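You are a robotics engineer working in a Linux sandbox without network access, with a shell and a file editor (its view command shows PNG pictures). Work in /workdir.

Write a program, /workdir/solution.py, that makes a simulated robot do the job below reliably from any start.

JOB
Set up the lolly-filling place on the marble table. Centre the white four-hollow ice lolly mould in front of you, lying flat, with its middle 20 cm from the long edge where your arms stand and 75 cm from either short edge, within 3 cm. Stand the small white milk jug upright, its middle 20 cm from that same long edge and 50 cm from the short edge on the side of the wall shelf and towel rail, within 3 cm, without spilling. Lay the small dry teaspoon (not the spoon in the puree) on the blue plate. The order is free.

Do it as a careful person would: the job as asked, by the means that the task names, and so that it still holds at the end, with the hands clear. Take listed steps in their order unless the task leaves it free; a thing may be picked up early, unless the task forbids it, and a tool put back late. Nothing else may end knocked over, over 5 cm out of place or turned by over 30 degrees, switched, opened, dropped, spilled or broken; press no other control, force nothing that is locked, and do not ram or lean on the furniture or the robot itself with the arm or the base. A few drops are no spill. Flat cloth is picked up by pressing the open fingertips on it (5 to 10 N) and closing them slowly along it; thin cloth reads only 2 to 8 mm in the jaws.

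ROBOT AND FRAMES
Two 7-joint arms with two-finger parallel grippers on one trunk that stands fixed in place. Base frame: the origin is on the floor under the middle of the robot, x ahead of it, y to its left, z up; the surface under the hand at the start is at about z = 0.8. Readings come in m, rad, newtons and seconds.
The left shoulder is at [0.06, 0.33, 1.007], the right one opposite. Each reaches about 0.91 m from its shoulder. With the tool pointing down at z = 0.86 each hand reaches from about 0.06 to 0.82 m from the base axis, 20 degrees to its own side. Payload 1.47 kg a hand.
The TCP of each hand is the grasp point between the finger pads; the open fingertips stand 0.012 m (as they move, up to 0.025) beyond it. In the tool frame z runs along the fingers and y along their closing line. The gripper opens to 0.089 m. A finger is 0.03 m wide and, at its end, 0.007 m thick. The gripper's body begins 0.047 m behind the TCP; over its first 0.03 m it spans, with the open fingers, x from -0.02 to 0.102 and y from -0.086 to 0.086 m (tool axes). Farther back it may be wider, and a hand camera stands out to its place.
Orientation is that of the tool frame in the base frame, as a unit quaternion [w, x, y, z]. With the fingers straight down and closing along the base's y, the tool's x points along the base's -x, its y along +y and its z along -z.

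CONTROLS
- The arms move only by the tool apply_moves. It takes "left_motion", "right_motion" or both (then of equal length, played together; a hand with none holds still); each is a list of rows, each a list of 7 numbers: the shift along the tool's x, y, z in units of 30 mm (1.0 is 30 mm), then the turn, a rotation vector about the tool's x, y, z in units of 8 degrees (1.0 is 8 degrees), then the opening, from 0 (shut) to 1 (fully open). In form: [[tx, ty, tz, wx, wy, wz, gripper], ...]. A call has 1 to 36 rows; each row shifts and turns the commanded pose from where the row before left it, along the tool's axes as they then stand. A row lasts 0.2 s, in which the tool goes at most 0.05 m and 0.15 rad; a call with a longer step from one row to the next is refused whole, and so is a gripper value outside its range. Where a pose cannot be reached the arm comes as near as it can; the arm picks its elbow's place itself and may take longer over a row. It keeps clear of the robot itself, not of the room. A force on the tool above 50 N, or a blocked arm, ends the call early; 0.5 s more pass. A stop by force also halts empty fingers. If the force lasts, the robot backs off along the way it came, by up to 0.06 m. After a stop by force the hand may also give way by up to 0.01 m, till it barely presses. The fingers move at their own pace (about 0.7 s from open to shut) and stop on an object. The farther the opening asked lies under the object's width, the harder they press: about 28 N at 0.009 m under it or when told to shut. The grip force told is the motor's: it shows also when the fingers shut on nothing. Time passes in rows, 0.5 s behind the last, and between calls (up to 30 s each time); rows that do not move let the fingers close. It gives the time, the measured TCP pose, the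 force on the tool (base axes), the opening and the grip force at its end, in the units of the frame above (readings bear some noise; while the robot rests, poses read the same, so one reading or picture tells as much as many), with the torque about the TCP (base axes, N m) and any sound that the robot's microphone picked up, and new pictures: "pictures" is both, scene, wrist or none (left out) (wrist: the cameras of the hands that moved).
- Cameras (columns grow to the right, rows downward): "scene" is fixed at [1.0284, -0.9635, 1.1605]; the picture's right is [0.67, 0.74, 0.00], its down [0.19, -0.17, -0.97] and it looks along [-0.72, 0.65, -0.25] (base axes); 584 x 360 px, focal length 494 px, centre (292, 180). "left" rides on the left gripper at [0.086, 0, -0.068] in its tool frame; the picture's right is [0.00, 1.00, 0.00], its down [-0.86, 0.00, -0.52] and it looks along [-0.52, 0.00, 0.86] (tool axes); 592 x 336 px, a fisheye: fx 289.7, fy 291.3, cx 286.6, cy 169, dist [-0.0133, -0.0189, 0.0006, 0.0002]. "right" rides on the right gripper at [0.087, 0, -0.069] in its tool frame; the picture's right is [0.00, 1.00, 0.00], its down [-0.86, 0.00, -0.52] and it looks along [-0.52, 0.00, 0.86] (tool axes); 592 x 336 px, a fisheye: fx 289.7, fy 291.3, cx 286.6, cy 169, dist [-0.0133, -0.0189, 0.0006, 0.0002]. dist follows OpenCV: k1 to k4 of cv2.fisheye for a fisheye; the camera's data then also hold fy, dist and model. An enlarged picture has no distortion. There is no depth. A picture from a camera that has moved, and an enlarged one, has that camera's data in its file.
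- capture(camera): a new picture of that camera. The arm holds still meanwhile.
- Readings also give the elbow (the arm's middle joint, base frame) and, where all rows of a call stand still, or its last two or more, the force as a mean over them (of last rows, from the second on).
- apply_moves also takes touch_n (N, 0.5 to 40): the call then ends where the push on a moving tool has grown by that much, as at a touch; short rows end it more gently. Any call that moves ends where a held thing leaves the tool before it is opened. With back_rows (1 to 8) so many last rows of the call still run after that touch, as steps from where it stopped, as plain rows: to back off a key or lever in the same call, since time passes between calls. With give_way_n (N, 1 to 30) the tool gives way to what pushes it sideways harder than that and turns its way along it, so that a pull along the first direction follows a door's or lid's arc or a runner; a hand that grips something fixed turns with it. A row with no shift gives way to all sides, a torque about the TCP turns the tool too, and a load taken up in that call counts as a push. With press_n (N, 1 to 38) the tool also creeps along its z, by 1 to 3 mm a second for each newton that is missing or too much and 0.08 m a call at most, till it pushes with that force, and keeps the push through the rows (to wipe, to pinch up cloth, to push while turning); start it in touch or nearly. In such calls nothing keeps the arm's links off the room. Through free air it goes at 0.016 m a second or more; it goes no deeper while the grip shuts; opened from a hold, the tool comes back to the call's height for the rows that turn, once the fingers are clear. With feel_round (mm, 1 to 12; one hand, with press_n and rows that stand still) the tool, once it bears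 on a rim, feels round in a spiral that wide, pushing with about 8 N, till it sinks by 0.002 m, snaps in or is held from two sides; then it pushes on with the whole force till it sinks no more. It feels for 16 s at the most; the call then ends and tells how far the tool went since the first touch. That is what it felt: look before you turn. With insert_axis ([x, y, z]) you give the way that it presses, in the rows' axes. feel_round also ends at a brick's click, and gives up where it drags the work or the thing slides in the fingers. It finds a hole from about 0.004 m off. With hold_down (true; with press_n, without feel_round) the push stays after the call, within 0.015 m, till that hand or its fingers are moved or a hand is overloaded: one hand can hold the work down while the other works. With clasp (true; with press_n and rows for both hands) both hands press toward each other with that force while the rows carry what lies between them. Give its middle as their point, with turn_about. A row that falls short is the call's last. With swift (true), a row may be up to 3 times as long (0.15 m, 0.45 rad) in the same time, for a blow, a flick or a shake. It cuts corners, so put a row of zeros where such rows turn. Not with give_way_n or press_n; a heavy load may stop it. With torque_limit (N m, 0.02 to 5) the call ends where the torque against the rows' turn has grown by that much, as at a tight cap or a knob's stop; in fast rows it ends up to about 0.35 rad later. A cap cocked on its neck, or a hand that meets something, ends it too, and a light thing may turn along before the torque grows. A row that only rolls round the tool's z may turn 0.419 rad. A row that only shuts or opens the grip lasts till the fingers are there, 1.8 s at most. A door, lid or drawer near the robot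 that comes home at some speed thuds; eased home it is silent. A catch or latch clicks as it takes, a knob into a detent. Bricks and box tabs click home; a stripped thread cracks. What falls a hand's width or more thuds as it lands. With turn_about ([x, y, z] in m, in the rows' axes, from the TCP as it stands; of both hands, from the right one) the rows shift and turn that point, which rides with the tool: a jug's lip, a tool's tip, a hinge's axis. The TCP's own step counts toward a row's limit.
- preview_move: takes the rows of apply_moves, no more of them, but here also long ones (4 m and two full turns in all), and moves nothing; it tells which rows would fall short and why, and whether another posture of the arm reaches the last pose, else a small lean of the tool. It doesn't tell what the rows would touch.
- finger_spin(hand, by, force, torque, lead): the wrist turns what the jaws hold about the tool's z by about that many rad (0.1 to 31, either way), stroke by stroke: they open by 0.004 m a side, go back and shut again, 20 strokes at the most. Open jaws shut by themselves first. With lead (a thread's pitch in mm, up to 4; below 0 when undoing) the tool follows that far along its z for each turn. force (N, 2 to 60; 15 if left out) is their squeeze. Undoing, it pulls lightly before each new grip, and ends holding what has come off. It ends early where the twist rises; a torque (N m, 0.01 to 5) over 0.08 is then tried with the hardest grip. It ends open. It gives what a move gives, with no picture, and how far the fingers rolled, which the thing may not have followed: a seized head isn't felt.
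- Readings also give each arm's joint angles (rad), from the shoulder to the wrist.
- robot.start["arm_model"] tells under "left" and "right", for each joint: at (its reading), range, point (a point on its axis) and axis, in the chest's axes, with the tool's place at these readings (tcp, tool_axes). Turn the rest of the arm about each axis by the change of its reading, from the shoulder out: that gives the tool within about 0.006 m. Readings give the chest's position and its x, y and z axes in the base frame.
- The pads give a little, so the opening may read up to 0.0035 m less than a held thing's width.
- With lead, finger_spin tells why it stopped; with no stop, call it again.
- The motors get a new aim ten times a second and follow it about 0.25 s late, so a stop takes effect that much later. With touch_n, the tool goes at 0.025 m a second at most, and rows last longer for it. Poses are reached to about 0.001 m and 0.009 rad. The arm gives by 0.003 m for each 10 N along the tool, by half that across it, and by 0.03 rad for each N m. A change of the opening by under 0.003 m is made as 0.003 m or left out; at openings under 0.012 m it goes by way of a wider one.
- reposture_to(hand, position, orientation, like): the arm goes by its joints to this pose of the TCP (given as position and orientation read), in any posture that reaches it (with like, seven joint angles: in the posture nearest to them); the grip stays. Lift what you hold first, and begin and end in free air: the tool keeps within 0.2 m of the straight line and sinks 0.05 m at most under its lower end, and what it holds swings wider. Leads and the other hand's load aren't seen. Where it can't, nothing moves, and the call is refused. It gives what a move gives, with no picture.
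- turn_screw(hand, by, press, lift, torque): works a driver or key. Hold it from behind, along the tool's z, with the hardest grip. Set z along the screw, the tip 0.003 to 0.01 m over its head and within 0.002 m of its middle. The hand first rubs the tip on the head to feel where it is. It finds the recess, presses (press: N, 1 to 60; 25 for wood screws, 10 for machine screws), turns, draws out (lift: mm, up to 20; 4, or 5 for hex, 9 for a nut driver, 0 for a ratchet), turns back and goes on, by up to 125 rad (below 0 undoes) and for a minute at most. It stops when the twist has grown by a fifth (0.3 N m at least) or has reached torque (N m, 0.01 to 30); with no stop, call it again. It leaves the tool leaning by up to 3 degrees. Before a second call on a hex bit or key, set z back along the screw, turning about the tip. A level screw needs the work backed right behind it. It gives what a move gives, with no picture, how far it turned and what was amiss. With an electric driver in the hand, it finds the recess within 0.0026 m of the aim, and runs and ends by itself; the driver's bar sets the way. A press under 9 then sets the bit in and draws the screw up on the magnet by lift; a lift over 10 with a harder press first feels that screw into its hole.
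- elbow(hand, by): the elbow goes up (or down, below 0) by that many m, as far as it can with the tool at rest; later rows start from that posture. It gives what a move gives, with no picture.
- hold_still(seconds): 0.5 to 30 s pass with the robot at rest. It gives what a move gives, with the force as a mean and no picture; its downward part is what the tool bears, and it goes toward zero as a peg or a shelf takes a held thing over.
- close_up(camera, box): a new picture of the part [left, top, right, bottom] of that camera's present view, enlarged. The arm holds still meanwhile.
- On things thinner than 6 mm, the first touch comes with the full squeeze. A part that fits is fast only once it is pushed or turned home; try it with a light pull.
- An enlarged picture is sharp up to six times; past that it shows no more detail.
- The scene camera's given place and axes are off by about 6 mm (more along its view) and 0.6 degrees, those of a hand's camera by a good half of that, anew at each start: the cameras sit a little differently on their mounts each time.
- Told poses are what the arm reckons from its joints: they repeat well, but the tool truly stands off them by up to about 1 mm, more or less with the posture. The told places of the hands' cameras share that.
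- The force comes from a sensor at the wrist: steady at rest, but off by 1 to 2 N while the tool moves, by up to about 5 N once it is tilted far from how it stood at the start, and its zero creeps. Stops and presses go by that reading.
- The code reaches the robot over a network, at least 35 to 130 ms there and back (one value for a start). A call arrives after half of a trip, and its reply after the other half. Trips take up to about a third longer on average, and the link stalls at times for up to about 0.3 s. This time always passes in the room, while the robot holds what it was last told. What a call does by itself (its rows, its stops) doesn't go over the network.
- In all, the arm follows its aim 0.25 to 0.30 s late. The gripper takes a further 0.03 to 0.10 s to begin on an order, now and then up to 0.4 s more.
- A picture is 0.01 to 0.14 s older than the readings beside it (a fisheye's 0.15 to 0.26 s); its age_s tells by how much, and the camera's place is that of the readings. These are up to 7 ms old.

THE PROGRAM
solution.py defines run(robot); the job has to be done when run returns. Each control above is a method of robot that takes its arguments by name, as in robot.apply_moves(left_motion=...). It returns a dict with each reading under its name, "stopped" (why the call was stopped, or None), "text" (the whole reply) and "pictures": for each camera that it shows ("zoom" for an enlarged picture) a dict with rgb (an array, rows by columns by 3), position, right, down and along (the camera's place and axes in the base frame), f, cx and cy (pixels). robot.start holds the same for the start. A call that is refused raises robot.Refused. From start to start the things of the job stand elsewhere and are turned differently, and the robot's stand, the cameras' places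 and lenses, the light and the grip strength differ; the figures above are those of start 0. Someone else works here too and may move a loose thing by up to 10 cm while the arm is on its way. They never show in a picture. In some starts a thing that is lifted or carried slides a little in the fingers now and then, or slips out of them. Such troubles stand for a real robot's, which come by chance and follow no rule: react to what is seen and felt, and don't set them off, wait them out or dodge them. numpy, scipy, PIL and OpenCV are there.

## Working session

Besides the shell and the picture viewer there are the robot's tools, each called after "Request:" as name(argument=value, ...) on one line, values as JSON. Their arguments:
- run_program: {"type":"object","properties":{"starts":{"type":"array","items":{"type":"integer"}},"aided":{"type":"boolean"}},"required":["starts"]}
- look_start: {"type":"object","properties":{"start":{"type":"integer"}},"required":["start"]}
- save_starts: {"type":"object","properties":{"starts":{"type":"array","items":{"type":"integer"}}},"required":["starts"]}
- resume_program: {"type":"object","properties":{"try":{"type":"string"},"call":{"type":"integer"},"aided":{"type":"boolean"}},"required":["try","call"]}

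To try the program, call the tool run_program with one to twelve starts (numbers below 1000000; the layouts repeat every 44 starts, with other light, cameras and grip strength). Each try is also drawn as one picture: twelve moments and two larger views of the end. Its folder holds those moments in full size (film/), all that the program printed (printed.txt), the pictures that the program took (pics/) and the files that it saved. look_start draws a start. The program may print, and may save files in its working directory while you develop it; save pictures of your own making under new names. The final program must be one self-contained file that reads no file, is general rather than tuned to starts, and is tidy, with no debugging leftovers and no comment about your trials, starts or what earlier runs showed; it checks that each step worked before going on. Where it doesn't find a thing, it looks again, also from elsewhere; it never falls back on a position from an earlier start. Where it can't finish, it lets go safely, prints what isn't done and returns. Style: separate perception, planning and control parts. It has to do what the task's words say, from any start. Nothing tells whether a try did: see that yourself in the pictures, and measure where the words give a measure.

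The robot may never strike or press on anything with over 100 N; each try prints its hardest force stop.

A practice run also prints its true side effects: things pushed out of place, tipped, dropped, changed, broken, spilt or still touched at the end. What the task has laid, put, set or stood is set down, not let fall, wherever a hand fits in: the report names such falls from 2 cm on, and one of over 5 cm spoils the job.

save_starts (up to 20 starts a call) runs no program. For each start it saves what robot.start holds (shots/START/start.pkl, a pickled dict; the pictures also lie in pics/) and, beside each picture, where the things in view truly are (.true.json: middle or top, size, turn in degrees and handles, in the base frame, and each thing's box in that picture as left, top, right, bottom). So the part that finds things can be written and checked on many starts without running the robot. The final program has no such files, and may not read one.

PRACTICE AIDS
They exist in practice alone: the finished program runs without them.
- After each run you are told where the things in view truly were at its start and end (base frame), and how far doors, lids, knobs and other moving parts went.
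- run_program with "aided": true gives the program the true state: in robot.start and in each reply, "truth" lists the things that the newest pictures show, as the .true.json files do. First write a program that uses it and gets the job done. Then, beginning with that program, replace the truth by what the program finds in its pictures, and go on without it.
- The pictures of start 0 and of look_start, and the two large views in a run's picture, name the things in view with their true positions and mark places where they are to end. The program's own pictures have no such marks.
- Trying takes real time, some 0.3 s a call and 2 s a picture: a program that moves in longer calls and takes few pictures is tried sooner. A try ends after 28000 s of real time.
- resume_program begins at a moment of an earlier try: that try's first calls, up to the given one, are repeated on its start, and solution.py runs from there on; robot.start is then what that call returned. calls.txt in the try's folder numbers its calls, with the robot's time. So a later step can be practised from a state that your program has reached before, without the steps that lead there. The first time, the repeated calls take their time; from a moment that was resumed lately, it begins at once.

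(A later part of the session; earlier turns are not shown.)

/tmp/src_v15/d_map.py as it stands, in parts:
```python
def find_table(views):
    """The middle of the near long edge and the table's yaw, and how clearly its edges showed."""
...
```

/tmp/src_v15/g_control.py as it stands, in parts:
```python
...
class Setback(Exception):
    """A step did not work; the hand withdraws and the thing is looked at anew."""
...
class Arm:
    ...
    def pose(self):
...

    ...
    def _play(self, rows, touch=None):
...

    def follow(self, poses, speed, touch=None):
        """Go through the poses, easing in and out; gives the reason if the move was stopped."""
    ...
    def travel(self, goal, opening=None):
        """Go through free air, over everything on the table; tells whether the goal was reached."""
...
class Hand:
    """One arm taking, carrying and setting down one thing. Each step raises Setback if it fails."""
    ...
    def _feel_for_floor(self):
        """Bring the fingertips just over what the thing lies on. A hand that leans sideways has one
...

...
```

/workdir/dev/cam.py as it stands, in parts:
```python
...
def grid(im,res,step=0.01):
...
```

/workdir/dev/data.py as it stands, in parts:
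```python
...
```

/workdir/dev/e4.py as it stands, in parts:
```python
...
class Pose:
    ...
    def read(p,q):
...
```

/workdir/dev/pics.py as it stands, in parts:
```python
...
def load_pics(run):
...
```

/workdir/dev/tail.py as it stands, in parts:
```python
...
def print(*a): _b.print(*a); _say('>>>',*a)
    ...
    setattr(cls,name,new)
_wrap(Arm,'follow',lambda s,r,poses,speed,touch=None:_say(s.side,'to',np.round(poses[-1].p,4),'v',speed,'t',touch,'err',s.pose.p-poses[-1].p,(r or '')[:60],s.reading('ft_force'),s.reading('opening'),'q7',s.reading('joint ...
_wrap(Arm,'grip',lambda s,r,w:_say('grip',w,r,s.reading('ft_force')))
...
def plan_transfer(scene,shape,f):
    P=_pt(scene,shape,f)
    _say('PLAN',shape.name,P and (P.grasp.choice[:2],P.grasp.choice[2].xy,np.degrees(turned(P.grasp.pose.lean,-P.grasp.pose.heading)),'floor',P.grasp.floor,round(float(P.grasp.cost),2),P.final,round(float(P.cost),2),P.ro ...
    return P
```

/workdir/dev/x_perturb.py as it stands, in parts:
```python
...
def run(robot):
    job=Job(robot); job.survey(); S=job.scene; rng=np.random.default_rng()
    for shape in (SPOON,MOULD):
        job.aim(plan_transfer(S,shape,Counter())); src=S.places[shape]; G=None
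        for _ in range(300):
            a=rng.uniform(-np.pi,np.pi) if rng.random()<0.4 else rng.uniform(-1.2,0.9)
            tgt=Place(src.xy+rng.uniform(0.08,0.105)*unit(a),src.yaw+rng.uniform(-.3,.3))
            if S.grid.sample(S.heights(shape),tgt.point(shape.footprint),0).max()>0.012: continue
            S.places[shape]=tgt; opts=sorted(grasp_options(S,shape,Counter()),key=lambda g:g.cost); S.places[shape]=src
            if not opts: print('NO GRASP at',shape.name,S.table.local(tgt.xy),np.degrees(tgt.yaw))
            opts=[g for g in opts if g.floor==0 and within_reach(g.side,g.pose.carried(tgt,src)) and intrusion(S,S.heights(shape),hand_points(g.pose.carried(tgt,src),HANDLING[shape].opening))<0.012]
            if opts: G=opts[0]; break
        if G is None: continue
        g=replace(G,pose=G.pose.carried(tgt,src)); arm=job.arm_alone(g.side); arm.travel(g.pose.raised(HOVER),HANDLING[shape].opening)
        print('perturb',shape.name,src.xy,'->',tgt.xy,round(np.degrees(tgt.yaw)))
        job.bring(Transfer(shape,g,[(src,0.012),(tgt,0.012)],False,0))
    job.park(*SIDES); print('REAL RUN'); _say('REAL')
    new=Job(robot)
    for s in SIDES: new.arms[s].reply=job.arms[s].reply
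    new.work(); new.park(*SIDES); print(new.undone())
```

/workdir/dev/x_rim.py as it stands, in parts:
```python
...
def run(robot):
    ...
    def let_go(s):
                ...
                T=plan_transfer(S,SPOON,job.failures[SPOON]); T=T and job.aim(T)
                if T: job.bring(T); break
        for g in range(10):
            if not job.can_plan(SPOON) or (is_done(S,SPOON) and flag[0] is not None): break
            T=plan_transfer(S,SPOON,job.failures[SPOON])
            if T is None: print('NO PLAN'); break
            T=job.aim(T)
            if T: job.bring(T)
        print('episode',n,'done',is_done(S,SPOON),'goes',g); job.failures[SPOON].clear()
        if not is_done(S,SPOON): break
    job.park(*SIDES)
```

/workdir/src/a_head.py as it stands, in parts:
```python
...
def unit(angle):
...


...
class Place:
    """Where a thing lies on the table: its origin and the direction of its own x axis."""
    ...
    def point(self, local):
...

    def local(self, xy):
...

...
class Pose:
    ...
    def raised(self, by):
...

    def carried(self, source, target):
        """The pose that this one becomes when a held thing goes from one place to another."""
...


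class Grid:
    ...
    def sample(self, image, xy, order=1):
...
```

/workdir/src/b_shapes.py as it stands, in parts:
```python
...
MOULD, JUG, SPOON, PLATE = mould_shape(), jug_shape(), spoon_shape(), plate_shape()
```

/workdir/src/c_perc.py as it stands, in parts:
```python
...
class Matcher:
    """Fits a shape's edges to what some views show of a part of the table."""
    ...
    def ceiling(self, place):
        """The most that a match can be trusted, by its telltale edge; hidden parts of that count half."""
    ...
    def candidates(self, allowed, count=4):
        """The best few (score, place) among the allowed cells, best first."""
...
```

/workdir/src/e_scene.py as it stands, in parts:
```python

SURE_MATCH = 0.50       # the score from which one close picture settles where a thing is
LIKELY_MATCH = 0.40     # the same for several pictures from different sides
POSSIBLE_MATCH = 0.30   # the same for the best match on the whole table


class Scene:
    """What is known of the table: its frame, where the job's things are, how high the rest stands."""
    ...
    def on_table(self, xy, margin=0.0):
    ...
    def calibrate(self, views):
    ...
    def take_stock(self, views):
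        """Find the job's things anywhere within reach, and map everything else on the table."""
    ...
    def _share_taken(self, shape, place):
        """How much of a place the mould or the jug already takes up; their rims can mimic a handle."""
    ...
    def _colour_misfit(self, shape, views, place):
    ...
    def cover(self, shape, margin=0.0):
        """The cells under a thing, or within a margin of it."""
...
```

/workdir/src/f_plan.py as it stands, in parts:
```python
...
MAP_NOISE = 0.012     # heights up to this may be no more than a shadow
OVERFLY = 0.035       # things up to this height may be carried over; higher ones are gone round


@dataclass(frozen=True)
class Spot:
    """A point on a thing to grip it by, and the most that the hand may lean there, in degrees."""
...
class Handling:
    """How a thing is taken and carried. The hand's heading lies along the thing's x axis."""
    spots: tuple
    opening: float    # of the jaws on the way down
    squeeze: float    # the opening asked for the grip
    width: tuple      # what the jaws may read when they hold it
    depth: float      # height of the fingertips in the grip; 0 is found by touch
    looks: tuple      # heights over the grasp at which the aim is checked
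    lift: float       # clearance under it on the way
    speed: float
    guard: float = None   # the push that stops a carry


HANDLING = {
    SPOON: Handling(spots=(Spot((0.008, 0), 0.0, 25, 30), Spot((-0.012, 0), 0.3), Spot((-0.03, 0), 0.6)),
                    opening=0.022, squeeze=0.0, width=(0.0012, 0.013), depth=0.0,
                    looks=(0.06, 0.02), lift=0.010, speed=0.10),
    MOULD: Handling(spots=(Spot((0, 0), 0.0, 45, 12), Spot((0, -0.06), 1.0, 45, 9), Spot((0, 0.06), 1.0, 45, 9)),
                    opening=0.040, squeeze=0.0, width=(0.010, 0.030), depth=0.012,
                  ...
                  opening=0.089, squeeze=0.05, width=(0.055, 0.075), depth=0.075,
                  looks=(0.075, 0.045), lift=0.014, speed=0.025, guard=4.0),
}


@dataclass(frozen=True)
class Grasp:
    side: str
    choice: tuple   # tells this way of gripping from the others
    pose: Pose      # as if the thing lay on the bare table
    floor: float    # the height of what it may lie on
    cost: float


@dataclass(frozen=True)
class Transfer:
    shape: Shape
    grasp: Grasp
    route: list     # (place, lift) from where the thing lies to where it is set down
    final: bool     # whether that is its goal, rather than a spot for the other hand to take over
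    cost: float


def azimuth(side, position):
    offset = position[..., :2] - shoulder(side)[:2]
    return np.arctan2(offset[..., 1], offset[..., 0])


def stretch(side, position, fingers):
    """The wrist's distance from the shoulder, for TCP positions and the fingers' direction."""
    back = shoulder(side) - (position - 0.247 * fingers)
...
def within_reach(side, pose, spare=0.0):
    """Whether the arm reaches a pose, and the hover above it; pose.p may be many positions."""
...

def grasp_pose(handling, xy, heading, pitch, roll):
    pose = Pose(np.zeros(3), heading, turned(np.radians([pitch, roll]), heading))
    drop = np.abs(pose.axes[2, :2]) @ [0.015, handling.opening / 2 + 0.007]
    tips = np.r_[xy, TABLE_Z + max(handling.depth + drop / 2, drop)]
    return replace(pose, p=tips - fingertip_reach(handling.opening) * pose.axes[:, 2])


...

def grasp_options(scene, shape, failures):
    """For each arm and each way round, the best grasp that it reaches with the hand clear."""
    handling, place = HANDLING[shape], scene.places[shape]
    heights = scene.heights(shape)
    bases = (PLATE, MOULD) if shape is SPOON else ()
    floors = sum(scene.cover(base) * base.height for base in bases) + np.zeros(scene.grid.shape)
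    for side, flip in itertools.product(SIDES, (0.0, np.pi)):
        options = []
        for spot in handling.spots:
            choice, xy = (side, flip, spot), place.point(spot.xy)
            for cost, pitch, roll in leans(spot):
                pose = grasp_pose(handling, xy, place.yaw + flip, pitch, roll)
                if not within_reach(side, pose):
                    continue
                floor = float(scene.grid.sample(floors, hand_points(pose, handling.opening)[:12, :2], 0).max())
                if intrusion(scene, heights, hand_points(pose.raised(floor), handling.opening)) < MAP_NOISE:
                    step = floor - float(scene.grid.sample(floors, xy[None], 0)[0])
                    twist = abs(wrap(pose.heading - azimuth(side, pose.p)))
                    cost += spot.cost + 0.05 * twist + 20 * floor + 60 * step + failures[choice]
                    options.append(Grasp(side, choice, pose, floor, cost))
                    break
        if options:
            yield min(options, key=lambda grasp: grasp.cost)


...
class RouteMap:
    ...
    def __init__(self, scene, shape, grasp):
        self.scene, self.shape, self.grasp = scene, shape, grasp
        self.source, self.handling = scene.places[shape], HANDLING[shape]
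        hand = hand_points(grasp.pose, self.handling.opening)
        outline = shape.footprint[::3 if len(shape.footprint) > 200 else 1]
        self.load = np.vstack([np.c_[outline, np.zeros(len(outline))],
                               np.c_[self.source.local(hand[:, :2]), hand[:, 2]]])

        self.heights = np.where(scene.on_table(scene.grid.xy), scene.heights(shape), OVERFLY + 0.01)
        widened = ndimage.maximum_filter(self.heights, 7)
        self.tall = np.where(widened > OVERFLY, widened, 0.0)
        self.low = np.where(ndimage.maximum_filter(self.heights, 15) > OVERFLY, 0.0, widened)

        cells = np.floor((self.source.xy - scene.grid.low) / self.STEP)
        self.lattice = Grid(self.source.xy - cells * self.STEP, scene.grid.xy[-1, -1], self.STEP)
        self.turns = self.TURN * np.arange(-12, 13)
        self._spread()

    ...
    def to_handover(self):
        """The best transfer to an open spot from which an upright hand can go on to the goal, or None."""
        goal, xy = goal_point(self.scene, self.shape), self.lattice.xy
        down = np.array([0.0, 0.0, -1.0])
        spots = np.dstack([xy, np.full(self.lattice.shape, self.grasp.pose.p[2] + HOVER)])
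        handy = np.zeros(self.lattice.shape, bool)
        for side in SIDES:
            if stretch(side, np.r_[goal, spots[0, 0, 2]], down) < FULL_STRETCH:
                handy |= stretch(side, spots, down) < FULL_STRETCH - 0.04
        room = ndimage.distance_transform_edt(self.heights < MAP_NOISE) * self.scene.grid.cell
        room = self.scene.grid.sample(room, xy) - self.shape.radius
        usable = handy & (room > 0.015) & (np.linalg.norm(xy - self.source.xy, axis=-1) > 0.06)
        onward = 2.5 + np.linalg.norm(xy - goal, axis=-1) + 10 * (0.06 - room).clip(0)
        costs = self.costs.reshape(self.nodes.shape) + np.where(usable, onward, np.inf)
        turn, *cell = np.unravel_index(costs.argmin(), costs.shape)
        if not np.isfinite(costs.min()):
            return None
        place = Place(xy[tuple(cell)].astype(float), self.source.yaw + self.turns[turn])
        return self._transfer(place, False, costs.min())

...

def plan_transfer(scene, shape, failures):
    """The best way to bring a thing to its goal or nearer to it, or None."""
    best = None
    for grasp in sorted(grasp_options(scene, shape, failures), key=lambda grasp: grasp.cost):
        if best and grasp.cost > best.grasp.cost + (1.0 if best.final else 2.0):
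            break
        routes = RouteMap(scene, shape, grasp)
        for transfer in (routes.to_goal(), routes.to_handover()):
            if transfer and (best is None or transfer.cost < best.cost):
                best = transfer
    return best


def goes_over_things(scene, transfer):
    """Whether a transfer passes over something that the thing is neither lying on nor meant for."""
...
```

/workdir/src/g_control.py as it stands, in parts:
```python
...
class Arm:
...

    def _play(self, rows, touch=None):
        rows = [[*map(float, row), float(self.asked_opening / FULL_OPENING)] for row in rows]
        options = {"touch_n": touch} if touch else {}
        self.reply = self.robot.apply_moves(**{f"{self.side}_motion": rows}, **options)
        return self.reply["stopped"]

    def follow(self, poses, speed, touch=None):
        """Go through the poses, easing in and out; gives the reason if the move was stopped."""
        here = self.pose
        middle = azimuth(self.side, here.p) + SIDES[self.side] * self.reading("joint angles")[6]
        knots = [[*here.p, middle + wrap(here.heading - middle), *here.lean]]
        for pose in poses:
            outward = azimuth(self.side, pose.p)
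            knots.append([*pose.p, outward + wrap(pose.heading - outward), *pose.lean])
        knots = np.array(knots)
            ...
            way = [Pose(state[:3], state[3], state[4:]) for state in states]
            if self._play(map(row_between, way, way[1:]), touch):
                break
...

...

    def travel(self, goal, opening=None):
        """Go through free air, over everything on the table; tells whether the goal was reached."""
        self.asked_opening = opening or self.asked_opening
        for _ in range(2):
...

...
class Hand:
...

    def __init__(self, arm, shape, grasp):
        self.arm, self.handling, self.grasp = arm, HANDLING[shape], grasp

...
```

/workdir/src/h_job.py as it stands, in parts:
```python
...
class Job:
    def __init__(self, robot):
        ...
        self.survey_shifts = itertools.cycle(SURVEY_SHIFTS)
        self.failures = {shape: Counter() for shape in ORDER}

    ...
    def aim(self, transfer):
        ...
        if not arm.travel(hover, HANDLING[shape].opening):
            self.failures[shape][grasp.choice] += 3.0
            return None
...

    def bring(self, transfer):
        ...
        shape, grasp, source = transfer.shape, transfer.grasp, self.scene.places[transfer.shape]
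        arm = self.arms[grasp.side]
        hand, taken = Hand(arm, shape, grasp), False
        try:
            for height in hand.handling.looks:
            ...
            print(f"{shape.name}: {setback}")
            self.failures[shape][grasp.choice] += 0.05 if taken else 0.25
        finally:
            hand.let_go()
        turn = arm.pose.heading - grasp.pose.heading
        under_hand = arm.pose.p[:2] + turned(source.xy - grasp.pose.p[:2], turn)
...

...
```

```bash
cd /workdir && cat > dev/t20.py <<'EOF'
exec(open('/workdir/dev/pics.py').read())
import sys
old=Scene._pick_match
def pm(s,shape,views,grid,allowed,least):
    if shape is SPOON:
        A=Matcher(shape,views,grid,0.0); c=[]
        for sc,p in A.candidates(allowed,6):
            h=s.grid.sample(s.clutter,p.point(shape.footprint),0)
            c.append((round(float(min(sc,A.ceiling(p))-s._colour_misfit(shape,views,p)-.2*s._share_taken(shape,p)),2),round(float((h>0.014).mean()),2),round(float((h>0.009).mean()),2),np.round(s.table.local(p.xy),2).tolist()))
        print(run,sorted(c,reverse=True)[:4],flush=True); return False
    return old(s,shape,views,grid,allowed,least)
Scene._pick_match=pm
for run in sys.argv[1:]:
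    V=load_pics(run)[:12]; T,c=find_table(V); Scene(T).calibrate(V); S=Scene(find_table(V)[0]); S.take_stock(V)
EOF
export OMP_NUM_THREADS=1; (timeout 560 python3 dev/t20.py runs/010_* runs/014_* runs/016_start98 runs/017_* > /tmp/a1.txt 2>&1 & timeout 560 python3 dev/t20.py runs/013_* runs/015_* > /tmp/a2.txt 2>&1; wait); cat /tmp/a1.txt /tmp/a2.txt
```

```text
runs/010_start1 [(0.62, 0.05, 0.72, [0.47, -0.25]), (0.41, 0.62, 0.64, [0.61, 0.64]), (0.32, 0.59, 0.64, [0.61, 0.62]), (0.3, 0.0, 0.0, [0.45, -0.6])]
runs/010_start10 [(0.65, 0.31, 0.72, [0.47, -0.25]), (0.41, 0.23, 0.26, [0.53, -0.63]), (0.36, 0.0, 0.0, [0.35, -0.6]), (0.28, 0.0, 0.0, [0.45, -0.6])]
runs/010_start13 [(0.67, 0.41, 0.7, [0.47, -0.25]), (0.28, 0.57, 0.61, [0.75, 0.54]), (0.28, 0.0, 0.0, [0.45, -0.6]), (0.16, 0.0, 0.07, [0.33, -0.61])]
runs/010_start4 [(0.68, 0.33, 0.69, [0.47, -0.25]), (0.37, 0.51, 0.54, [0.75, 0.54]), (0.25, 0.0, 0.0, [0.45, -0.6]), (0.15, 0.0, 0.16, [0.33, -0.61])]
runs/010_start6 [(0.68, 0.25, 0.72, [0.47, -0.25]), (0.42, 0.25, 0.54, [0.52, -0.62]), (0.3, 0.57, 0.7, [0.61, 0.62]), (0.28, 0.0, 0.0, [0.45, -0.6])]
runs/010_start7 [(0.6, 0.54, 0.77, [0.47, -0.25]), (0.25, 0.0, 0.0, [0.45, -0.6]), (0.23, 0.0, 0.0, [0.45, -0.65]), (0.15, 0.0, 0.02, [0.33, -0.6])]
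runs/010_start8 [(0.66, 0.36, 0.77, [0.47, -0.25]), (0.27, 0.0, 0.0, [0.45, -0.6]), (0.22, 0.0, 0.0, [0.35, -0.61]), (0.22, 0.0, 0.0, [0.35, -0.61])]
runs/010_start9 [(0.64, 0.3, 0.77, [0.47, -0.25]), (0.35, 0.57, 0.57, [0.75, 0.54]), (0.24, 0.03, 0.03, [0.45, -0.6]), (0.16, 0.0, 0.21, [0.33, -0.61])]
runs/014_start45 [(0.68, 0.31, 0.75, [0.47, -0.25]), (0.31, 0.43, 0.43, [0.61, 0.63]), (0.29, 0.0, 0.0, [0.45, -0.6]), (0.2, 0.0, 0.08, [0.33, -0.61])]
runs/014_start46 [(0.65, 0.38, 0.72, [0.47, -0.25]), (0.4, 0.61, 0.75, [0.54, -0.63]), (0.25, 0.0, 0.0, [0.45, -0.61]), (0.22, 0.0, 0.33, [0.46, -0.66])]
runs/014_start54 [(0.64, 0.26, 0.79, [0.47, -0.25]), (0.32, 0.0, 0.0, [0.36, -0.6]), (0.27, 0.0, 0.0, [0.45, -0.6]), (0.08, 0.0, 0.0, [0.34, -0.6])]
runs/014_start65 [(0.58, 0.49, 0.69, [0.47, -0.25]), (0.4, 0.11, 0.46, [0.53, -0.62]), (0.29, 0.0, 0.0, [0.45, -0.6]), (0.23, 0.0, 0.0, [0.45, -0.66])]
runs/014_start74 [(0.6, 0.64, 0.77, [0.47, -0.25]), (0.42, 0.44, 0.59, [0.53, -0.62]), (0.26, 0.0, 0.0, [0.45, -0.6]), (0.24, 0.0, 0.08, [0.45, -0.65])]
runs/014_start75 [(0.66, 0.49, 0.72, [0.47, -0.25]), (0.41, 0.62, 0.82, [0.54, -0.62]), (0.3, 0.0, 0.0, [0.45, -0.6]), (0.25, 0.0, 0.46, [0.45, -0.65])]
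runs/016_start98 [(0.37, 0.79, 0.79, [0.38, -0.37]), (0.3, 0.21, 0.52, [0.55, -0.64]), (0.27, 0.0, 0.0, [0.45, -0.6]), (0.17, 0.0, 0.15, [0.35, -0.61])]
runs/017_start44 [(0.65, 0.38, 0.66, [0.47, -0.25]), (0.36, 0.61, 0.62, [0.75, 0.54]), (0.26, 0.0, 0.03, [0.45, -0.6]), (-0.3, 0.43, 0.43, [0.33, 0.65])]
runs/017_start51 [(0.65, 0.34, 0.72, [0.47, -0.25]), (0.24, 0.02, 0.02, [0.46, -0.6]), (0.24, 0.0, 0.38, [0.45, -0.65]), (0.18, 0.0, 0.13, [0.33, -0.61])]
runs/017_start58 [(0.59, 0.16, 0.72, [0.47, -0.25]), (0.32, 0.61, 0.61, [0.75, 0.54]), (0.28, 0.54, 0.54, [0.64, 0.62]), (0.27, 0.0, 0.0, [0.45, -0.6])]
runs/017_start60 [(0.63, 0.16, 0.72, [0.47, -0.25]), (0.27, 0.0, 0.02, [0.45, -0.6]), (0.19, 0.03, 0.15, [0.33, -0.61]), (0.13, 0.03, 0.11, [0.34, -0.61])]
runs/013_start11 [(0.66, 0.26, 0.72, [0.48, -0.25]), (0.27, 0.0, 0.0, [0.45, -0.6]), (0.24, 0.0, 0.07, [0.46, -0.65]), (0.2, 0.0, 0.11, [0.34, -0.61])]
runs/013_start14 [(0.64, 0.52, 0.74, [0.47, -0.25]), (0.39, 0.21, 0.36, [0.53, -0.62]), (0.24, 0.0, 0.03, [0.45, -0.61]), (0.2, 0.0, 0.15, [0.33, -0.61])]
runs/013_start15 [(0.58, 0.46, 0.7, [0.48, -0.25]), (0.24, 0.0, 0.0, [0.46, -0.6]), (0.16, 0.0, 0.13, [0.33, -0.6]), (-0.3, 0.3, 0.3, [0.34, 0.65])]
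runs/013_start16 [(0.66, 0.51, 0.72, [0.47, -0.25]), (0.27, 0.0, 0.0, [0.45, -0.6]), (0.2, 0.0, 0.3, [0.45, -0.65]), (0.19, 0.02, 0.2, [0.33, -0.61])]
runs/013_start17 [(0.65, 0.54, 0.72, [0.47, -0.25]), (0.26, 0.64, 0.64, [0.74, 0.54]), (0.26, 0.0, 0.0, [0.45, -0.6]), (0.13, 0.0, 0.1, [0.33, -0.6])]
runs/013_start18 [(0.58, 0.33, 0.75, [0.47, -0.25]), (0.26, 0.0, 0.0, [0.45, -0.6]), (0.21, 0.0, 0.15, [0.45, -0.65]), (0.17, 0.0, 0.11, [0.33, -0.61])]
runs/013_start19 [(0.6, 0.25, 0.69, [0.47, -0.25]), (0.26, 0.0, 0.0, [0.45, -0.6]), (0.24, 0.0, 0.21, [0.45, -0.65]), (0.22, 0.0, 0.03, [0.33, -0.6])]
runs/013_start20 [(0.62, 0.46, 0.72, [0.47, -0.25]), (0.25, 0.0, 0.0, [0.45, -0.6]), (0.19, 0.0, 0.13, [0.33, -0.61]), (0.08, 0.0, 0.1, [0.34, -0.61])]
runs/013_start22 [(0.66, 0.3, 0.72, [0.47, -0.25]), (0.28, 0.0, 0.23, [0.45, -0.6]), (0.26, 0.0, 0.2, [0.35, -0.61]), (0.26, 0.0, 0.2, [0.35, -0.61])]
runs/013_start24 [(0.64, 0.54, 0.74, [0.47, -0.25]), (0.26, 0.0, 0.0, [0.45, -0.6]), (0.22, 0.0, 0.1, [0.45, -0.65]), (0.21, 0.0, 0.07, [0.33, -0.61])]
runs/013_start25 [(0.6, 0.7, 0.8, [0.47, -0.25]), (0.31, 0.48, 0.48, [0.54, -0.65]), (0.24, 0.03, 0.03, [0.46, -0.6]), (0.22, 0.0, 0.0, [0.45, -0.66])]
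runs/013_start26 [(0.63, 0.23, 0.77, [0.47, -0.25]), (0.25, 0.0, 0.0, [0.45, -0.6]), (0.17, 0.0, 0.11, [0.33, -0.61]), (-0.29, 0.43, 0.48, [0.34, 0.65])]
runs/015_start49 [(0.64, 0.43, 0.72, [0.47, -0.25]), (0.26, 0.03, 0.03, [0.45, -0.6]), (0.21, 0.0, 0.07, [0.45, -0.65]), (0.17, 0.0, 0.18, [0.33, -0.6])]
runs/015_start50 [(0.65, 0.25, 0.72, [0.47, -0.25]), (0.26, 0.0, 0.0, [0.45, -0.6]), (0.24, 0.0, 0.03, [0.45, -0.65]), (0.21, 0.0, 0.03, [0.33, -0.61])]
runs/015_start57 [(0.65, 0.31, 0.7, [0.47, -0.25]), (0.25, 0.0, 0.02, [0.46, -0.6]), (0.23, 0.0, 0.0, [0.45, -0.65]), (0.18, 0.0, 0.03, [0.33, -0.6])]
runs/015_start67 [(0.61, 0.15, 0.59, [0.48, -0.25]), (0.26, 0.0, 0.02, [0.45, -0.6]), (0.26, 0.0, 0.02, [0.45, -0.6]), (0.26, 0.0, 0.0, [0.45, -0.66])]
runs/015_start89 [(0.6, 0.15, 0.7, [0.47, -0.25]), (0.29, 0.0, 0.0, [0.45, -0.6]), (0.22, 0.0, 0.0, [0.45, -0.65]), (0.2, 0.0, 0.02, [0.33, -0.61])]
runs/015_start98 [(0.67, 0.23, 0.72, [0.47, -0.25]), (0.31, 0.0, 0.05, [0.45, -0.6]), (0.2, 0.0, 0.0, [0.45, -0.66]), (0.18, 0.0, 0.15, [0.33, -0.6])]
```

```bash
cd /workdir && cp -r src /tmp/src_v16 && python3 - <<'EOF'
def sub(f,a,b,n=1):
    s=open(f).read(); assert s.count(a)==n,(f,a,s.count(a)); open(f,'w').write(s.replace(a,b))
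E,F,G,H=('src/e_scene.py','src/f_plan.py','src/g_control.py','src/h_job.py')
sub(E,'''SURE_MATCH = 0.50       # the score from which one close picture settles where a thing is
LIKELY_MATCH = 0.40     # the same for several pictures from different sides
POSSIBLE_MATCH = 0.30   # the same for the best match on the whole table
''','''SURE_MATCH = 0.50     # the score from which one close picture settles where a thing is
LIKELY_MATCH = 0.33   # the same for several pictures from different sides
''')
sub(E,'POSSIBLE_MATCH','LIKELY_MATCH')

sub(F,'''OVERFLY = 0.035       # things up to this height may be carried over; higher ones are gone round
''','''OVERFLY = 0.035       # things up to this height may be carried over; higher ones are gone round
SLIDE = 0.04          # how far the teaspoon is drawn over the table to free it from a neighbour
''')
sub(F,'''    guard: float = None   # the push that stops a carry
''','''    guard: float = None   # the push that stops a carry
    bases: tuple = ()     # the things that it may be taken off
''')
sub(F,'''looks=(0.06, 0.02), lift=0.010, speed=0.10),''','''looks=(0.06, 0.02), lift=0.010, speed=0.10, bases=(PLATE, MOULD)),''')
sub(F,'''speed=0.025, guard=4.0),
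}
''','''speed=0.025, guard=4.0),
}
SLIDING = Handling(spots=(Spot((0.053, 0), 0.0, 25), Spot((-0.07, 0), 0.3)),
                   opening=0.0, squeeze=0.0, width=(0.0, 0.0), depth=0.0,
                   looks=(0.06,), lift=0.0, speed=0.015)
''')
sub(F,'''class Grasp:
    side: str
    choice: tuple   # tells this way of gripping from the others
    pose: Pose      # as if the thing lay on the bare table
    floor: float    # the height of what it may lie on
    cost: float
''','''class Grasp:
    handling: Handling
    side: str
    flip: float     # the hand's heading against the thing's x axis
    spot: Spot
    pose: Pose      # as if the thing lay on the bare table
    floor: float    # the height of what it may lie on
    cost: float


class Failures:
    """What has gone wrong with one thing so far; the ways of gripping that failed get dearer."""

    def __init__(self):
        self.penalties = Counter()
        self.misses = 0   # goes in a row that did not get hold of it

    def note(self, grasp, penalty):
        self.penalties[grasp.side, grasp.flip, grasp.spot] += penalty
        self.penalties[grasp.spot] += min(penalty, 0.2)

    def cost(self, side, flip, spot):
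        return self.penalties[side, flip, spot] + self.penalties[spot]
''')
sub(F,'''def grasp_options(scene, shape, failures):
    """For each arm and each way round, the best grasp that it reaches with the hand clear."""
    handling, place = HANDLING[shape], scene.places[shape]
    heights = scene.heights(shape)
    bases = (PLATE, MOULD) if shape is SPOON else ()
    floors = sum(scene.cover(base) * base.height for base in bases) + np.zeros(scene.grid.shape)
''','''def grasp_options(scene, shape, handling, failures):
    """For each arm and each way round, the best grasp that it reaches with the hand clear."""
    place, heights = scene.places[shape], scene.heights(shape)
    floors = sum(scene.cover(base) * base.height for base in handling.bases) + np.zeros(scene.grid.shape)
''')
sub(F,'''            choice, xy = (side, flip, spot), place.point(spot.xy)
''','''            xy = place.point(spot.xy)
''')
sub(F,'''20 * floor + 60 * step + failures[choice]
                    options.append(Grasp(side, choice, pose, floor, cost))''','''20 * floor + 60 * step + failures.cost(side, flip, spot)
                    options.append(Grasp(handling, side, flip, spot, pose, floor, cost))''')
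sub(F,'''self.source, self.handling = scene.places[shape], HANDLING[shape]''','''self.source, self.handling = scene.places[shape], grasp.handling''')
sub(F,'''        room = ndimage.distance_transform_edt(self.heights < MAP_NOISE) * self.scene.grid.cell
        room = self.scene.grid.sample(room, xy) - self.shape.radius
''','''        room = room_around(self.scene, self.shape, xy) - self.shape.radius
''')
sub(F,'''def grasp_pose(''','''def room_around(scene, shape, xy):
    """How far these points are from the table's edges and from everything but the given thing."""
    bare = scene.on_table(scene.grid.xy) & (scene.heights(shape) < MAP_NOISE)
    return scene.grid.sample(ndimage.distance_transform_edt(bare) * scene.grid.cell, xy)


def grasp_pose(''')
sub(F,'''def plan_transfer(scene, shape, failures):
    """The best way to bring a thing to its goal or nearer to it, or None."""
    best = None
    for grasp in sorted(grasp_options(scene, shape, failures), key=lambda grasp: grasp.cost):''','''def plan_slide(scene, failures):
    """A way to draw the teaspoon toward open table with shut fingers on one of its ends, or None."""
    source = scene.places[SPOON]
    targets = [Place(source.xy + SLIDE * unit(step * np.pi / 6), source.yaw) for step in range(12)]
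    room = room_around(scene, SPOON, np.array([target.point(SPOON.footprint) for target in targets]))
    options = []
    for grasp in grasp_options(scene, SPOON, SLIDING, failures):
        hides_it = grasp.spot.xy[0] * np.cos(grasp.flip) > 0
        for target, gain in zip(targets, room.clip(0, SLIDE).mean(1) / SLIDE):
            if within_reach(grasp.side, grasp.pose.carried(source, target)):
                cost = grasp.cost + 0.5 * hides_it - 5 * gain
                options.append(Transfer(SPOON, grasp, [(source, 0.0), (target, 0.0)], False, cost))
    return min(options, key=lambda transfer: transfer.cost, default=None)


def plan_transfer(scene, shape, failures):
    """The best way to bring a thing to its goal or nearer to it, or None. A teaspoon that can't be
    gripped, or was missed twice running, is slid clear first."""
    best = None
    for grasp in sorted(grasp_options(scene, shape, HANDLING[shape], failures), key=lambda grasp: grasp.cost):''')
sub(F,'''                best = transfer
    return best
''','''                best = transfer
    if shape is SPOON and (best is None or failures.misses % 3 == 2):
        return plan_slide(scene, failures) or best
    return best
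''')

sub(G,'''    def _play(self, rows, touch=None):''','''    def _play(self, rows, touch=None, press=None):''')
sub(G,'''        options = {"touch_n": touch} if touch else {}
''','''        options = {name: force for name, force in (("touch_n", touch), ("press_n", press)) if force}
''')
sub(G,'''    def follow(self, poses, speed, touch=None):''','''    def follow(self, poses, speed, touch=None, press=None):''')
sub(G,'''way[1:]), touch):''','''way[1:]), touch, press):''')
sub(G,'''    def travel(self, goal, opening=None):''','''    def travel(self, goal, opening):''')
sub(G,'''opening or self.asked_opening''','''opening''')
sub(G,'''    def __init__(self, arm, shape, grasp):
        self.arm, self.handling, self.grasp = arm, HANDLING[shape], grasp''','''    def __init__(self, arm, grasp):
        self.arm, self.handling, self.grasp = arm, grasp.handling, grasp''')
open(G,'a').write('''

class ShutHand(Hand):
    """Shut fingers that press lightly on the teaspoon and draw it over the table."""

    def take(self):
        self._feel_for_floor()
        if self.arm.pose.p[2] > self.grasp.pose.p[2] + SPOON.height:
            raise Setback("the fingers met something on the way down")

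    def carry(self, poses):
        end = poses[-1].raised(self.arm.pose.p[2] - poses[-1].p[2])
        if self.arm.follow([end], self.handling.speed, press=3.5):
            raise Setback("the slide was stopped short")
''')
sub(H,'shape: Counter() for shape','shape: Failures() for shape')
sub(H,'HANDLING[shape].opening','grasp.handling.opening',2)
sub(H,'self.failures[shape][grasp.choice] += 3.0','self.failures[shape].note(grasp, 3.0)')
sub(H,'''        arm = self.arms[grasp.side]
        hand, taken = Hand(arm, shape, grasp), False
''','''        arm, failures, taken = self.arms[grasp.side], self.failures[shape], False
        hand = (ShutHand if grasp.handling is SLIDING else Hand)(arm, grasp)
''')
sub(H,'''            self.failures[shape][grasp.choice] += 0.05 if taken else 0.25
        finally:
            hand.let_go()
''','''            failures.note(grasp, 0.05 if taken else 0.25)
        finally:
            hand.let_go()
        failures.misses = 0 if taken else failures.misses + 1
''')
sub('dev/tail.py',"lambda s,r,poses,speed,touch=None:","lambda s,r,poses,speed,touch=None,press=None:")
sub('dev/tail.py',"P.grasp.choice[:2],P.grasp.choice[2].xy,","P.grasp.side,round(P.grasp.flip,1),P.grasp.spot.xy,")
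sub('dev/x_rim.py',"job.failures[SPOON].clear()","job.failures[SPOON]=Failures()")
s=open('dev/x_perturb.py').read()
s=s.replace("grasp_options(S,shape,Counter())","grasp_options(S,shape,HANDLING[shape],Failures())").replace("Counter()","Failures()")
open('dev/x_perturb.py','w').write(s)
s=open('dev/t18.py').read().replace("Counter()","Failures()"); open('dev/t18.py','w').write(s)
EOF
bash dev/build.sh tail; awk 'length>120' final.py; grep -n "choice\|HANDLING\[" final.py; for r in 51 58; do n=$(grep -n "DROP at" runs/017_start$r/trace.txt | tail -1 | cut -d: -f1); sed -n "$n,\$p" runs/017_start$r/trace.txt | grep -m2 -A1 "^grip 0.022" | cut -c1-140; done; grep -E " 48[0-9]\.[0-9] s" runs/017_start51/calls.txt;  grep -E " 3(09|10)\.[0-9] s" runs/017_start58/calls.txt
```

```text
1396 solution.py
957:    for grasp in sorted(grasp_options(scene, shape, HANDLING[shape], failures), key=lambda grasp: grasp.cost):
grip 0.022 0.0221 [-0.8, 0.4, -0.4]
left to [0.2695 0.3789 0.965 ] v 0.08 t None err [ 0.0009 -0.0001  0.0005]  [-0.8, 0.6, -0.4] 0.0221 q7 1.414 elb 1.2111 482.1 
--
grip 0.022 0.0221 [-1.1, 0.2, 0.0]
left to [0.2752 0.3875 0.965 ] v 0.08 t None err [-0.0005  0.0001 -0.0004]  [-1.1, 0.2, -0.3] 0.0221 q7 -1.068 elb 1.1399 581.1 
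grip 0.022 0.022 [0.1, 0.2, -0.4]
left to [0.3036 0.2073 0.965 ] v 0.08 t None err [0.0005 0.0005 0.0005]  [0.1, 0.0, -0.2] 0.022 q7 -0.806 elb 1.2631 309.8 
--
grip 0.022 0.022 [0.4, -0.2, -1.2]
left to [0.3033 0.2101 0.965 ] v 0.08 t None err [-0.0005 -0.0002 -0.0002]  [0.4, -0.1, -1.0] 0.022 q7 -0.745 elb 1.2609 345.3 
238 482.1 s apply_moves
239 482.2 s capture
240 488.4 s apply_moves
241 488.5 s capture
143 309.8 s apply_moves
144 309.9 s capture
```

```bash
cd /workdir && python3 - <<'EOF'
def sub(f,a,b,n=1):
    s=open(f).read(); assert s.count(a)==n,(f,a,s.count(a)); open(f,'w').write(s.replace(a,b))
E,F,G,H=('src/e_scene.py','src/f_plan.py','src/g_control.py','src/h_job.py')
sub(F,'''        self.misses = 0   # goes in a row that did not get hold of it
''','''        self.missed = []   # the spots tried in vain since it was last got hold of
''')
sub(F,'''        self.penalties[grasp.spot] += min(penalty, 0.2)
''','')
sub(F,'''+ self.penalties[spot]''','''+ 0.2 * self.missed.count(spot)''')
sub(F,'failures.misses % 3','len(failures.missed) % 3')
sub(H,'failures.misses = 0 if taken else failures.misses + 1','failures.missed = [] if taken else [*failures.missed, grasp.spot]')
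EOF
bash dev/build.sh tail; wc -l final.py
```

```text
1395 solution.py
1367 final.py
```

Request:
resume_program(try="017_start58", call=143, aided=true)

```text
start 58: the program ran to its end; ended at 602 s after 121 calls; force stops 0; side effects: none; picture: runs/018_start58/film.png
truly, at the start (base frame, m): milk jug middle [0.3, -0.418, 0.85], turned -90.0 degrees; marble table top [0.6, 0.0, 0.8], turned -90.0 degrees; teaspoon middle [0.65, -0.25, 0.807], turned -90.0 degrees; dessert plate top [0.38, 0.28, 0.806], turned -90.0 degrees; ice lolly mould middle [0.604, -0.072, 0.813], turned -137.0 degrees; lolly stick middle [0.514, -0.385, 0.821], turned -87.0 degrees; lolly stick middle [0.534, -0.385, 0.821], turned -92.0 degrees; lolly stick middle [0.555, -0.385, 0.821], turned -88.0 degrees; saucer middle [0.545, -0.385, 0.81], turned -90.0 degrees; lolly stick middle [0.576, -0.385, 0.821], turned -94.0 degrees; spoon middle [0.619, 0.196, 0.857], turned -50.0 degrees; bowl middle [0.652, 0.157, 0.837], turned -90.0 degrees; side plate middle [0.38, 0.28, 0.81], turned -90.0 degrees; lettuce middle [0.808, 0.119, 0.844], turned -90.0 degrees; dial middle [0.52, 0.47, 0.848], turned to 0.0 degrees (shut 0.0, open 355.0); silicone spatula middle [0.57, -0.62, 0.806], turned -8.0 degrees
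truly, at the end (base frame, m): milk jug middle [0.377, -0.263, 0.85], turned -87.0 degrees; marble table top [0.6, 0.0, 0.8], turned -90.0 degrees; teaspoon middle [0.383, 0.282, 0.813], turned -67.0 degrees; dessert plate top [0.379, 0.283, 0.806], turned -89.0 degrees; ice lolly mould middle [0.365, -0.003, 0.813], turned -90.0 degrees; banana middle [0.5, 0.63, 0.819], turned -78.0 degrees; dial middle [0.52, 0.47, 0.848], turned to 0.0 degrees (shut 0.0, open 355.0); kitchen timer middle [0.52, 0.47, 0.817], turned -102.0 degrees; lolly stick middle [0.514, -0.385, 0.821], turned -87.0 degrees; lolly stick middle [0.534, -0.385, 0.821], turned -92.0 degrees; silicone spatula middle [0.57, -0.62, 0.806], turned -8.0 degrees; lolly stick middle [0.555, -0.385, 0.821], turned -88.0 degrees; saucer middle [0.545, -0.385, 0.81], turned -90.0 degrees; lolly stick middle [0.576, -0.385, 0.821], turned -94.0 degrees; side plate middle [0.379, 0.283, 0.81], turned -89.0 degrees
truly, parts that move: dial turns from 0 (shut) to 355 (open) degrees: 0 at the start, 0 to 0 on the way, 0 at the end; kitchen scale tare button slides from 0 (shut) to 2 (open) mm: -0 at the start, -0 to -0 on the way, -0 at the end
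teaspoon: the jaws closed to 0 mm, which is not its width
teaspoon: the jaws closed to 0 mm, which is not its width
The mould, the jug and the teaspoon are in place.
```

```bash
cd /workdir && grep -v "cand\|  look" runs/018_start58/trace.txt | cut -c1-210 | sed -n '14,95p'
```

```text
left to [0.3624 0.55   1.2067] v 0.2 t None err [-0.0016 -0.0007 -0.0018]  [1.7, 0.0, 0.5] 0.0889 q7 -0.602 elb 1.2861 366.7 
  match plate 12 True (0.92, array([0.3826, 0.2811]), 1, 0.0)
  match mould 12 True (0.56, array([ 0.6166, -0.0866]), -47, 0.0)
  match jug 12 True (0.6, array([ 0.2977, -0.4025]), -87, 0.0)
  match teaspoon 12 True (0.41, array([0.302 , 0.2184]), -64, 0.0)
PLAN teaspoon ('left', 0.0, (0.008, 0), array([0., 0.]), 'floor', 0.02, 0.43, True, 1.19, array([0.3826, 0.2811]), -64, np.float64(0.03000000000000002))
left to [0.3055 0.2112 0.965 ] v 0.2 t None err [-0.0011  0.001  -0.0012]  [0.6, 0.4, -0.5] 0.0224 q7 -0.84 elb 1.258 390.5 
  match teaspoon 1 True (0.5, array([0.2998, 0.2181]), -64, 0.0)
left to [0.3033 0.2109 0.905 ] v 0.08 t None err [0.0001 0.0004 0.    ]  [0.3, -0.3, -1.4] 0.0224 q7 -0.826 elb 1.2682 392.9 
  unmoved True
left to [0.3033 0.2109 0.865 ] v 0.025 t 4.0 err [0.0002 0.0005 0.0007]  [1.0, -0.2, -0.8] 0.0224 q7 -0.831 elb 1.2789 396.2 
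  unmoved True
left to [0.3035 0.2114 0.82  ] v 0.008 t 3.0 err [ 0.0002 -0.0001  0.0248] stopped in row 15 (left hand): the force on the tool changed [0.5, 0.0, -0.2] 0.0224 q7 -0.827 elb 1.286 400.1 
left to [0.3037 0.2113 0.8458] v 0.01 t None err [-0.0001  0.0001 -0.0003]  [0.5, 0.0, -0.8] 0.0227 q7 -0.827 elb 1.2861 400.9 
grip 0.0 0.0 [0.2, 0.0, -0.8]
>>> teaspoon: the jaws closed to 0 mm, which is not its width
grip 0.022 0.022 [0.5, 0.1, -0.6]
left to [0.3036 0.2114 0.965 ] v 0.08 t None err [0.     0.0002 0.0001]  [0.6, -0.3, -0.6] 0.022 q7 -0.824 elb 1.259 407.7 
  match teaspoon 1 True (0.52, array([0.3003, 0.218 ]), -65, 0.0)
== end of go
PLAN teaspoon ('left', 3.1, (0.008, 0), array([0., 0.]), 'floor', 0.02, 0.72, True, 1.44, array([0.3826, 0.2811]), -50, np.float64(0.03000000000000002))
left to [0.3037 0.2108 0.965 ] v 0.2 t None err [-0.0001  0.0007 -0.0002]  [0.4, 0.0, -1.0] 0.022 q7 1.801 elb 1.18 415.3 
  match teaspoon 1 True (0.61, array([0.3029, 0.2212]), -65, 0.0)
left to [0.3062 0.214  0.905 ] v 0.08 t None err [-0.0008 -0.0003 -0.0006]  [0.4, 0.0, -0.5] 0.022 q7 1.775 elb 1.1848 417.6 
  unmoved True
left to [0.3062 0.214  0.865 ] v 0.025 t 4.0 err [0.0006 0.0004 0.001 ]  [0.7, 0.0, -0.8] 0.022 q7 1.745 elb 1.1919 420.8 
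  unmoved True
left to [0.3068 0.2144 0.82  ] v 0.008 t 3.0 err [-0.0002  0.0001  0.0235] stopped in row 16 (left hand): the force on the tool changed [0.4, 0.2, -0.4] 0.022 q7 1.733 elb 1.199 424.8 
left to [0.3066 0.2145 0.8445] v 0.01 t None err [-0.0001  0.0001  0.0002]  [0.5, -0.1, -1.2] 0.022 q7 1.735 elb 1.1991 425.6 
grip 0.0 0.0 [0.4, 0.0, -1.2]
>>> teaspoon: the jaws closed to 0 mm, which is not its width
grip 0.022 0.022 [0.4, 0.0, -1.0]
left to [0.3065 0.2146 0.965 ] v 0.08 t None err [ 0.0003 -0.0005  0.    ]  [0.9, 0.0, -1.4] 0.022 q7 1.784 elb 1.186 432.2 
  match teaspoon 1 True (0.58, array([0.3018, 0.2248]), -66, 0.007)
== end of go
PLAN teaspoon ('right', 3.1, (0.053, 0), array([0., 0.]), 'floor', 0.0, 0.05, False, -4.51, array([0.2672, 0.2048]), -66, 0.0)
left to [0.33 0.58 1.1 ] v 0.2 t None err [-0.0014  0.0003  0.0002]  [0.7, 0.2, -1.2] 0.0889 q7 -0.007 elb 1.299 436.8 
right to [0.3235 0.1764 0.9643] v 0.2 t None err [-0.0008  0.0006 -0.0016]  [-0.2, -0.4, 0.1] 0.0 q7 -1.044 elb 1.2592 442.2 
  match teaspoon 1 True (0.62, array([0.2975, 0.2208]), -64, 0.007)
right to [0.321  0.1733 0.8843] v 0.08 t None err [ 0.0004 -0.0007  0.    ]  [-0.1, -0.4, 0.2] 0.0 q7 -1.121 elb 1.2499 444.8 
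  unmoved True
right to [0.3214 0.1726 0.8193] v 0.008 t 3.0 err [-0.0003  0.0008  0.0121] stopped in row 17 (right hand): the force on the tool change [-0.2, -0.7, 0.7] 0.0 q7 -1.145 elb 1.2361 453.8 
right to [0.3211 0.1734 0.8324] v 0.01 t None err [ 0.     -0.0002  0.    ]  [0.0, -0.5, 0.1] 0.0 q7 -1.145 elb 1.2361 454.6 
right to [0.2889 0.1564 0.8324] v 0.015 t None err [ 0.0009  0.0007 -0.0011]  [1.1, 0.4, 3.6] 0.0 q7 -1.065 elb 1.2531 458.4 
right to [0.2898 0.1571 0.9643] v 0.08 t None err [-0.0008  0.     -0.0018]  [-0.1, -0.4, -0.1] 0.0 q7 -0.96 elb 1.279 461.4 
  match teaspoon 1 True (0.61, array([0.2703, 0.2016]), -67, 0.0)
== end of go
PLAN teaspoon ('left', 0.0, (0.008, 0), array([0., 0.]), 'floor', 0.0, 0.28, True, 1.37, array([0.3826, 0.2811]), -67, np.float64(0.03000000000000002))
right to [ 0.33 -0.58  1.1 ] v 0.2 t None err [0.0011 0.0005 0.002 ]  [-0.2, -0.2, -0.1] 0.0889 q7 0.525 elb 1.2401 468.0 
left to [0.2735 0.1942 0.965 ] v 0.2 t None err [ 0.0012 -0.0006 -0.0004]  [0.7, 0.2, -0.9] 0.0217 q7 -0.815 elb 1.2441 472.2 
  match teaspoon 1 True (0.64, array([0.27  , 0.2013]), -67, 0.0)
left to [0.2731 0.194  0.885 ] v 0.08 t None err [ 0.0004 -0.0004  0.0004]  [0.7, 0.1, -1.0] 0.0217 q7 -0.829 elb 1.2582 474.8 
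  unmoved True
left to [0.2731 0.194  0.845 ] v 0.025 t 4.0 err [ 0.0006  0.0003 -0.0002]  [0.6, 0.1, -1.4] 0.0217 q7 -0.827 elb 1.2729 478.1 
  unmoved True
left to [0.2737 0.1943 0.82  ] v 0.008 t 3.0 err [0.0002 0.     0.0049] stopped in row 15 (left hand): the force on the tool changed [0.6, -0.2, -0.9] 0.0217 q7 -0.826 elb 1.2822 481.8 
left to [0.2739 0.1943 0.8259] v 0.01 t None err [-0.0001  0.      0.    ]  [0.5, 0.1, -1.3] 0.0217 q7 -0.826 elb 1.2821 482.6 
grip 0.0 0.0063 [0.7, -0.1, -1.4]
left to [0.2739 0.1942 0.855 ] v 0.03 t None err [-0.0002  0.0003  0.    ]  [0.3, 0.0, -1.2] 0.0063 q7 -0.817 elb 1.2691 486.6 
left to [0.3857 0.2738 0.855 ] v 0.1 t None err [ 0.0006  0.     -0.0004]  [0.9, 0.3, -1.7] 0.0063 q7 -1.063 elb 1.303 489.4 
  match plate 1 True (0.87, array([0.38  , 0.2826]), 180, 0.0)
left to [0.3863 0.2738 0.819 ] v 0.008 t 3.5 err [ 0.0002 -0.0001  0.0131] stopped in row 17 (left hand): the force on the tool changed [0.1, 0.1, -0.9] 0.0063 q7 -1.056 elb 1.304 493.6 
grip 0.022 0.022 [0.3, 0.3, -1.2]
left to [0.3865 0.2737 0.965 ] v 0.08 t None err [0.0004 0.0005 0.0004]  [0.4, 0.2, -1.3] 0.022 q7 -1.07 elb 1.291 498.4 
  match teaspoon 1 True (0.71, array([0.3821, 0.283 ]), -67, 0.007)
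right to [ 0.33 -0.58  1.1 ] v 0.2 t None err [-0.0001  0.0003  0.    ]  [-0.2, -0.3, 0.2] 0.0889 q7 0.525 elb 1.239 500.1 
  match plate 1 True (0.97, array([0.38  , 0.2812]), 5, 0.0)
== end of go
PLAN mould ('right', 0.0, (0, 0), array([0., 0.]), 'floor', 0.0, 0.06, True, 0.54, array([ 0.387 , -0.0034]), 0, np.float64(0.014))
left to [0.33 0.58 1.1 ] v 0.2 t None err [-0.0008  0.0002 -0.0007]  [0.5, -0.1, -1.4] 0.0886 q7 -0.017 elb 1.2991 505.5 
right to [ 0.6166 -0.0866  0.9759] v 0.2 t None err [ 0.0022 -0.0013  0.0017]  [-0.3, -0.7, 0.0] 0.0392 q7 1.026 elb 1.2311 509.7 
  match mould 1 True (0.57, array([ 0.6188, -0.0894]), -47, 0.0)
right to [ 0.6188 -0.0894  0.9059] v 0.08 t None err [-0.0005  0.0005 -0.0001]  [-0.4, -0.4, 0.3] 0.0392 q7 0.991 elb 1.2221 512.5 
  unmoved True
right to [ 0.6188 -0.0894  0.8639] v 0.025 t 4.0 err [ 0.0004 -0.     -0.0006]  [-0.2, -0.4, 0.2] 0.0392 q7 0.96 elb 1.2108 515.9 
  unmoved True
right to [ 0.6188 -0.0894  0.8359] v 0.02 t 4.0 err [ 0.0007 -0.0003  0.0011]  [-0.4, -0.3, 0.2] 0.0392 q7 0.948 elb 1.202 518.9 
grip 0.0 0.0213 [-1.2, -0.6, 1.0]
right to [ 0.6197 -0.0896  0.8499] v 0.03 t None err [-0.0008  0.0002  0.0006]  [-0.3, -0.5, -1.1] 0.0213 q7 0.956 elb 1.207 522.4 
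right to [ 0.387  -0.0034  0.8499] v 0.08 t None err [ 0.0001  0.0005 -0.0007]  [-0.3, -0.5, -1.1] 0.0213 q7 0.705 elb 1.2879 527.4 
right to [ 0.3871 -0.0029  0.8299] v 0.008 t 3.5 err [ 0.0011 -0.0003  0.0064] stopped in row 12 (right hand): the force on the tool change [-0.1, -0.3, -0.3] 0.0213 q7 0.67 elb 1.2849 530.3 
grip 0.04 0.0399 [-0.2, -0.5, 0.1]
```

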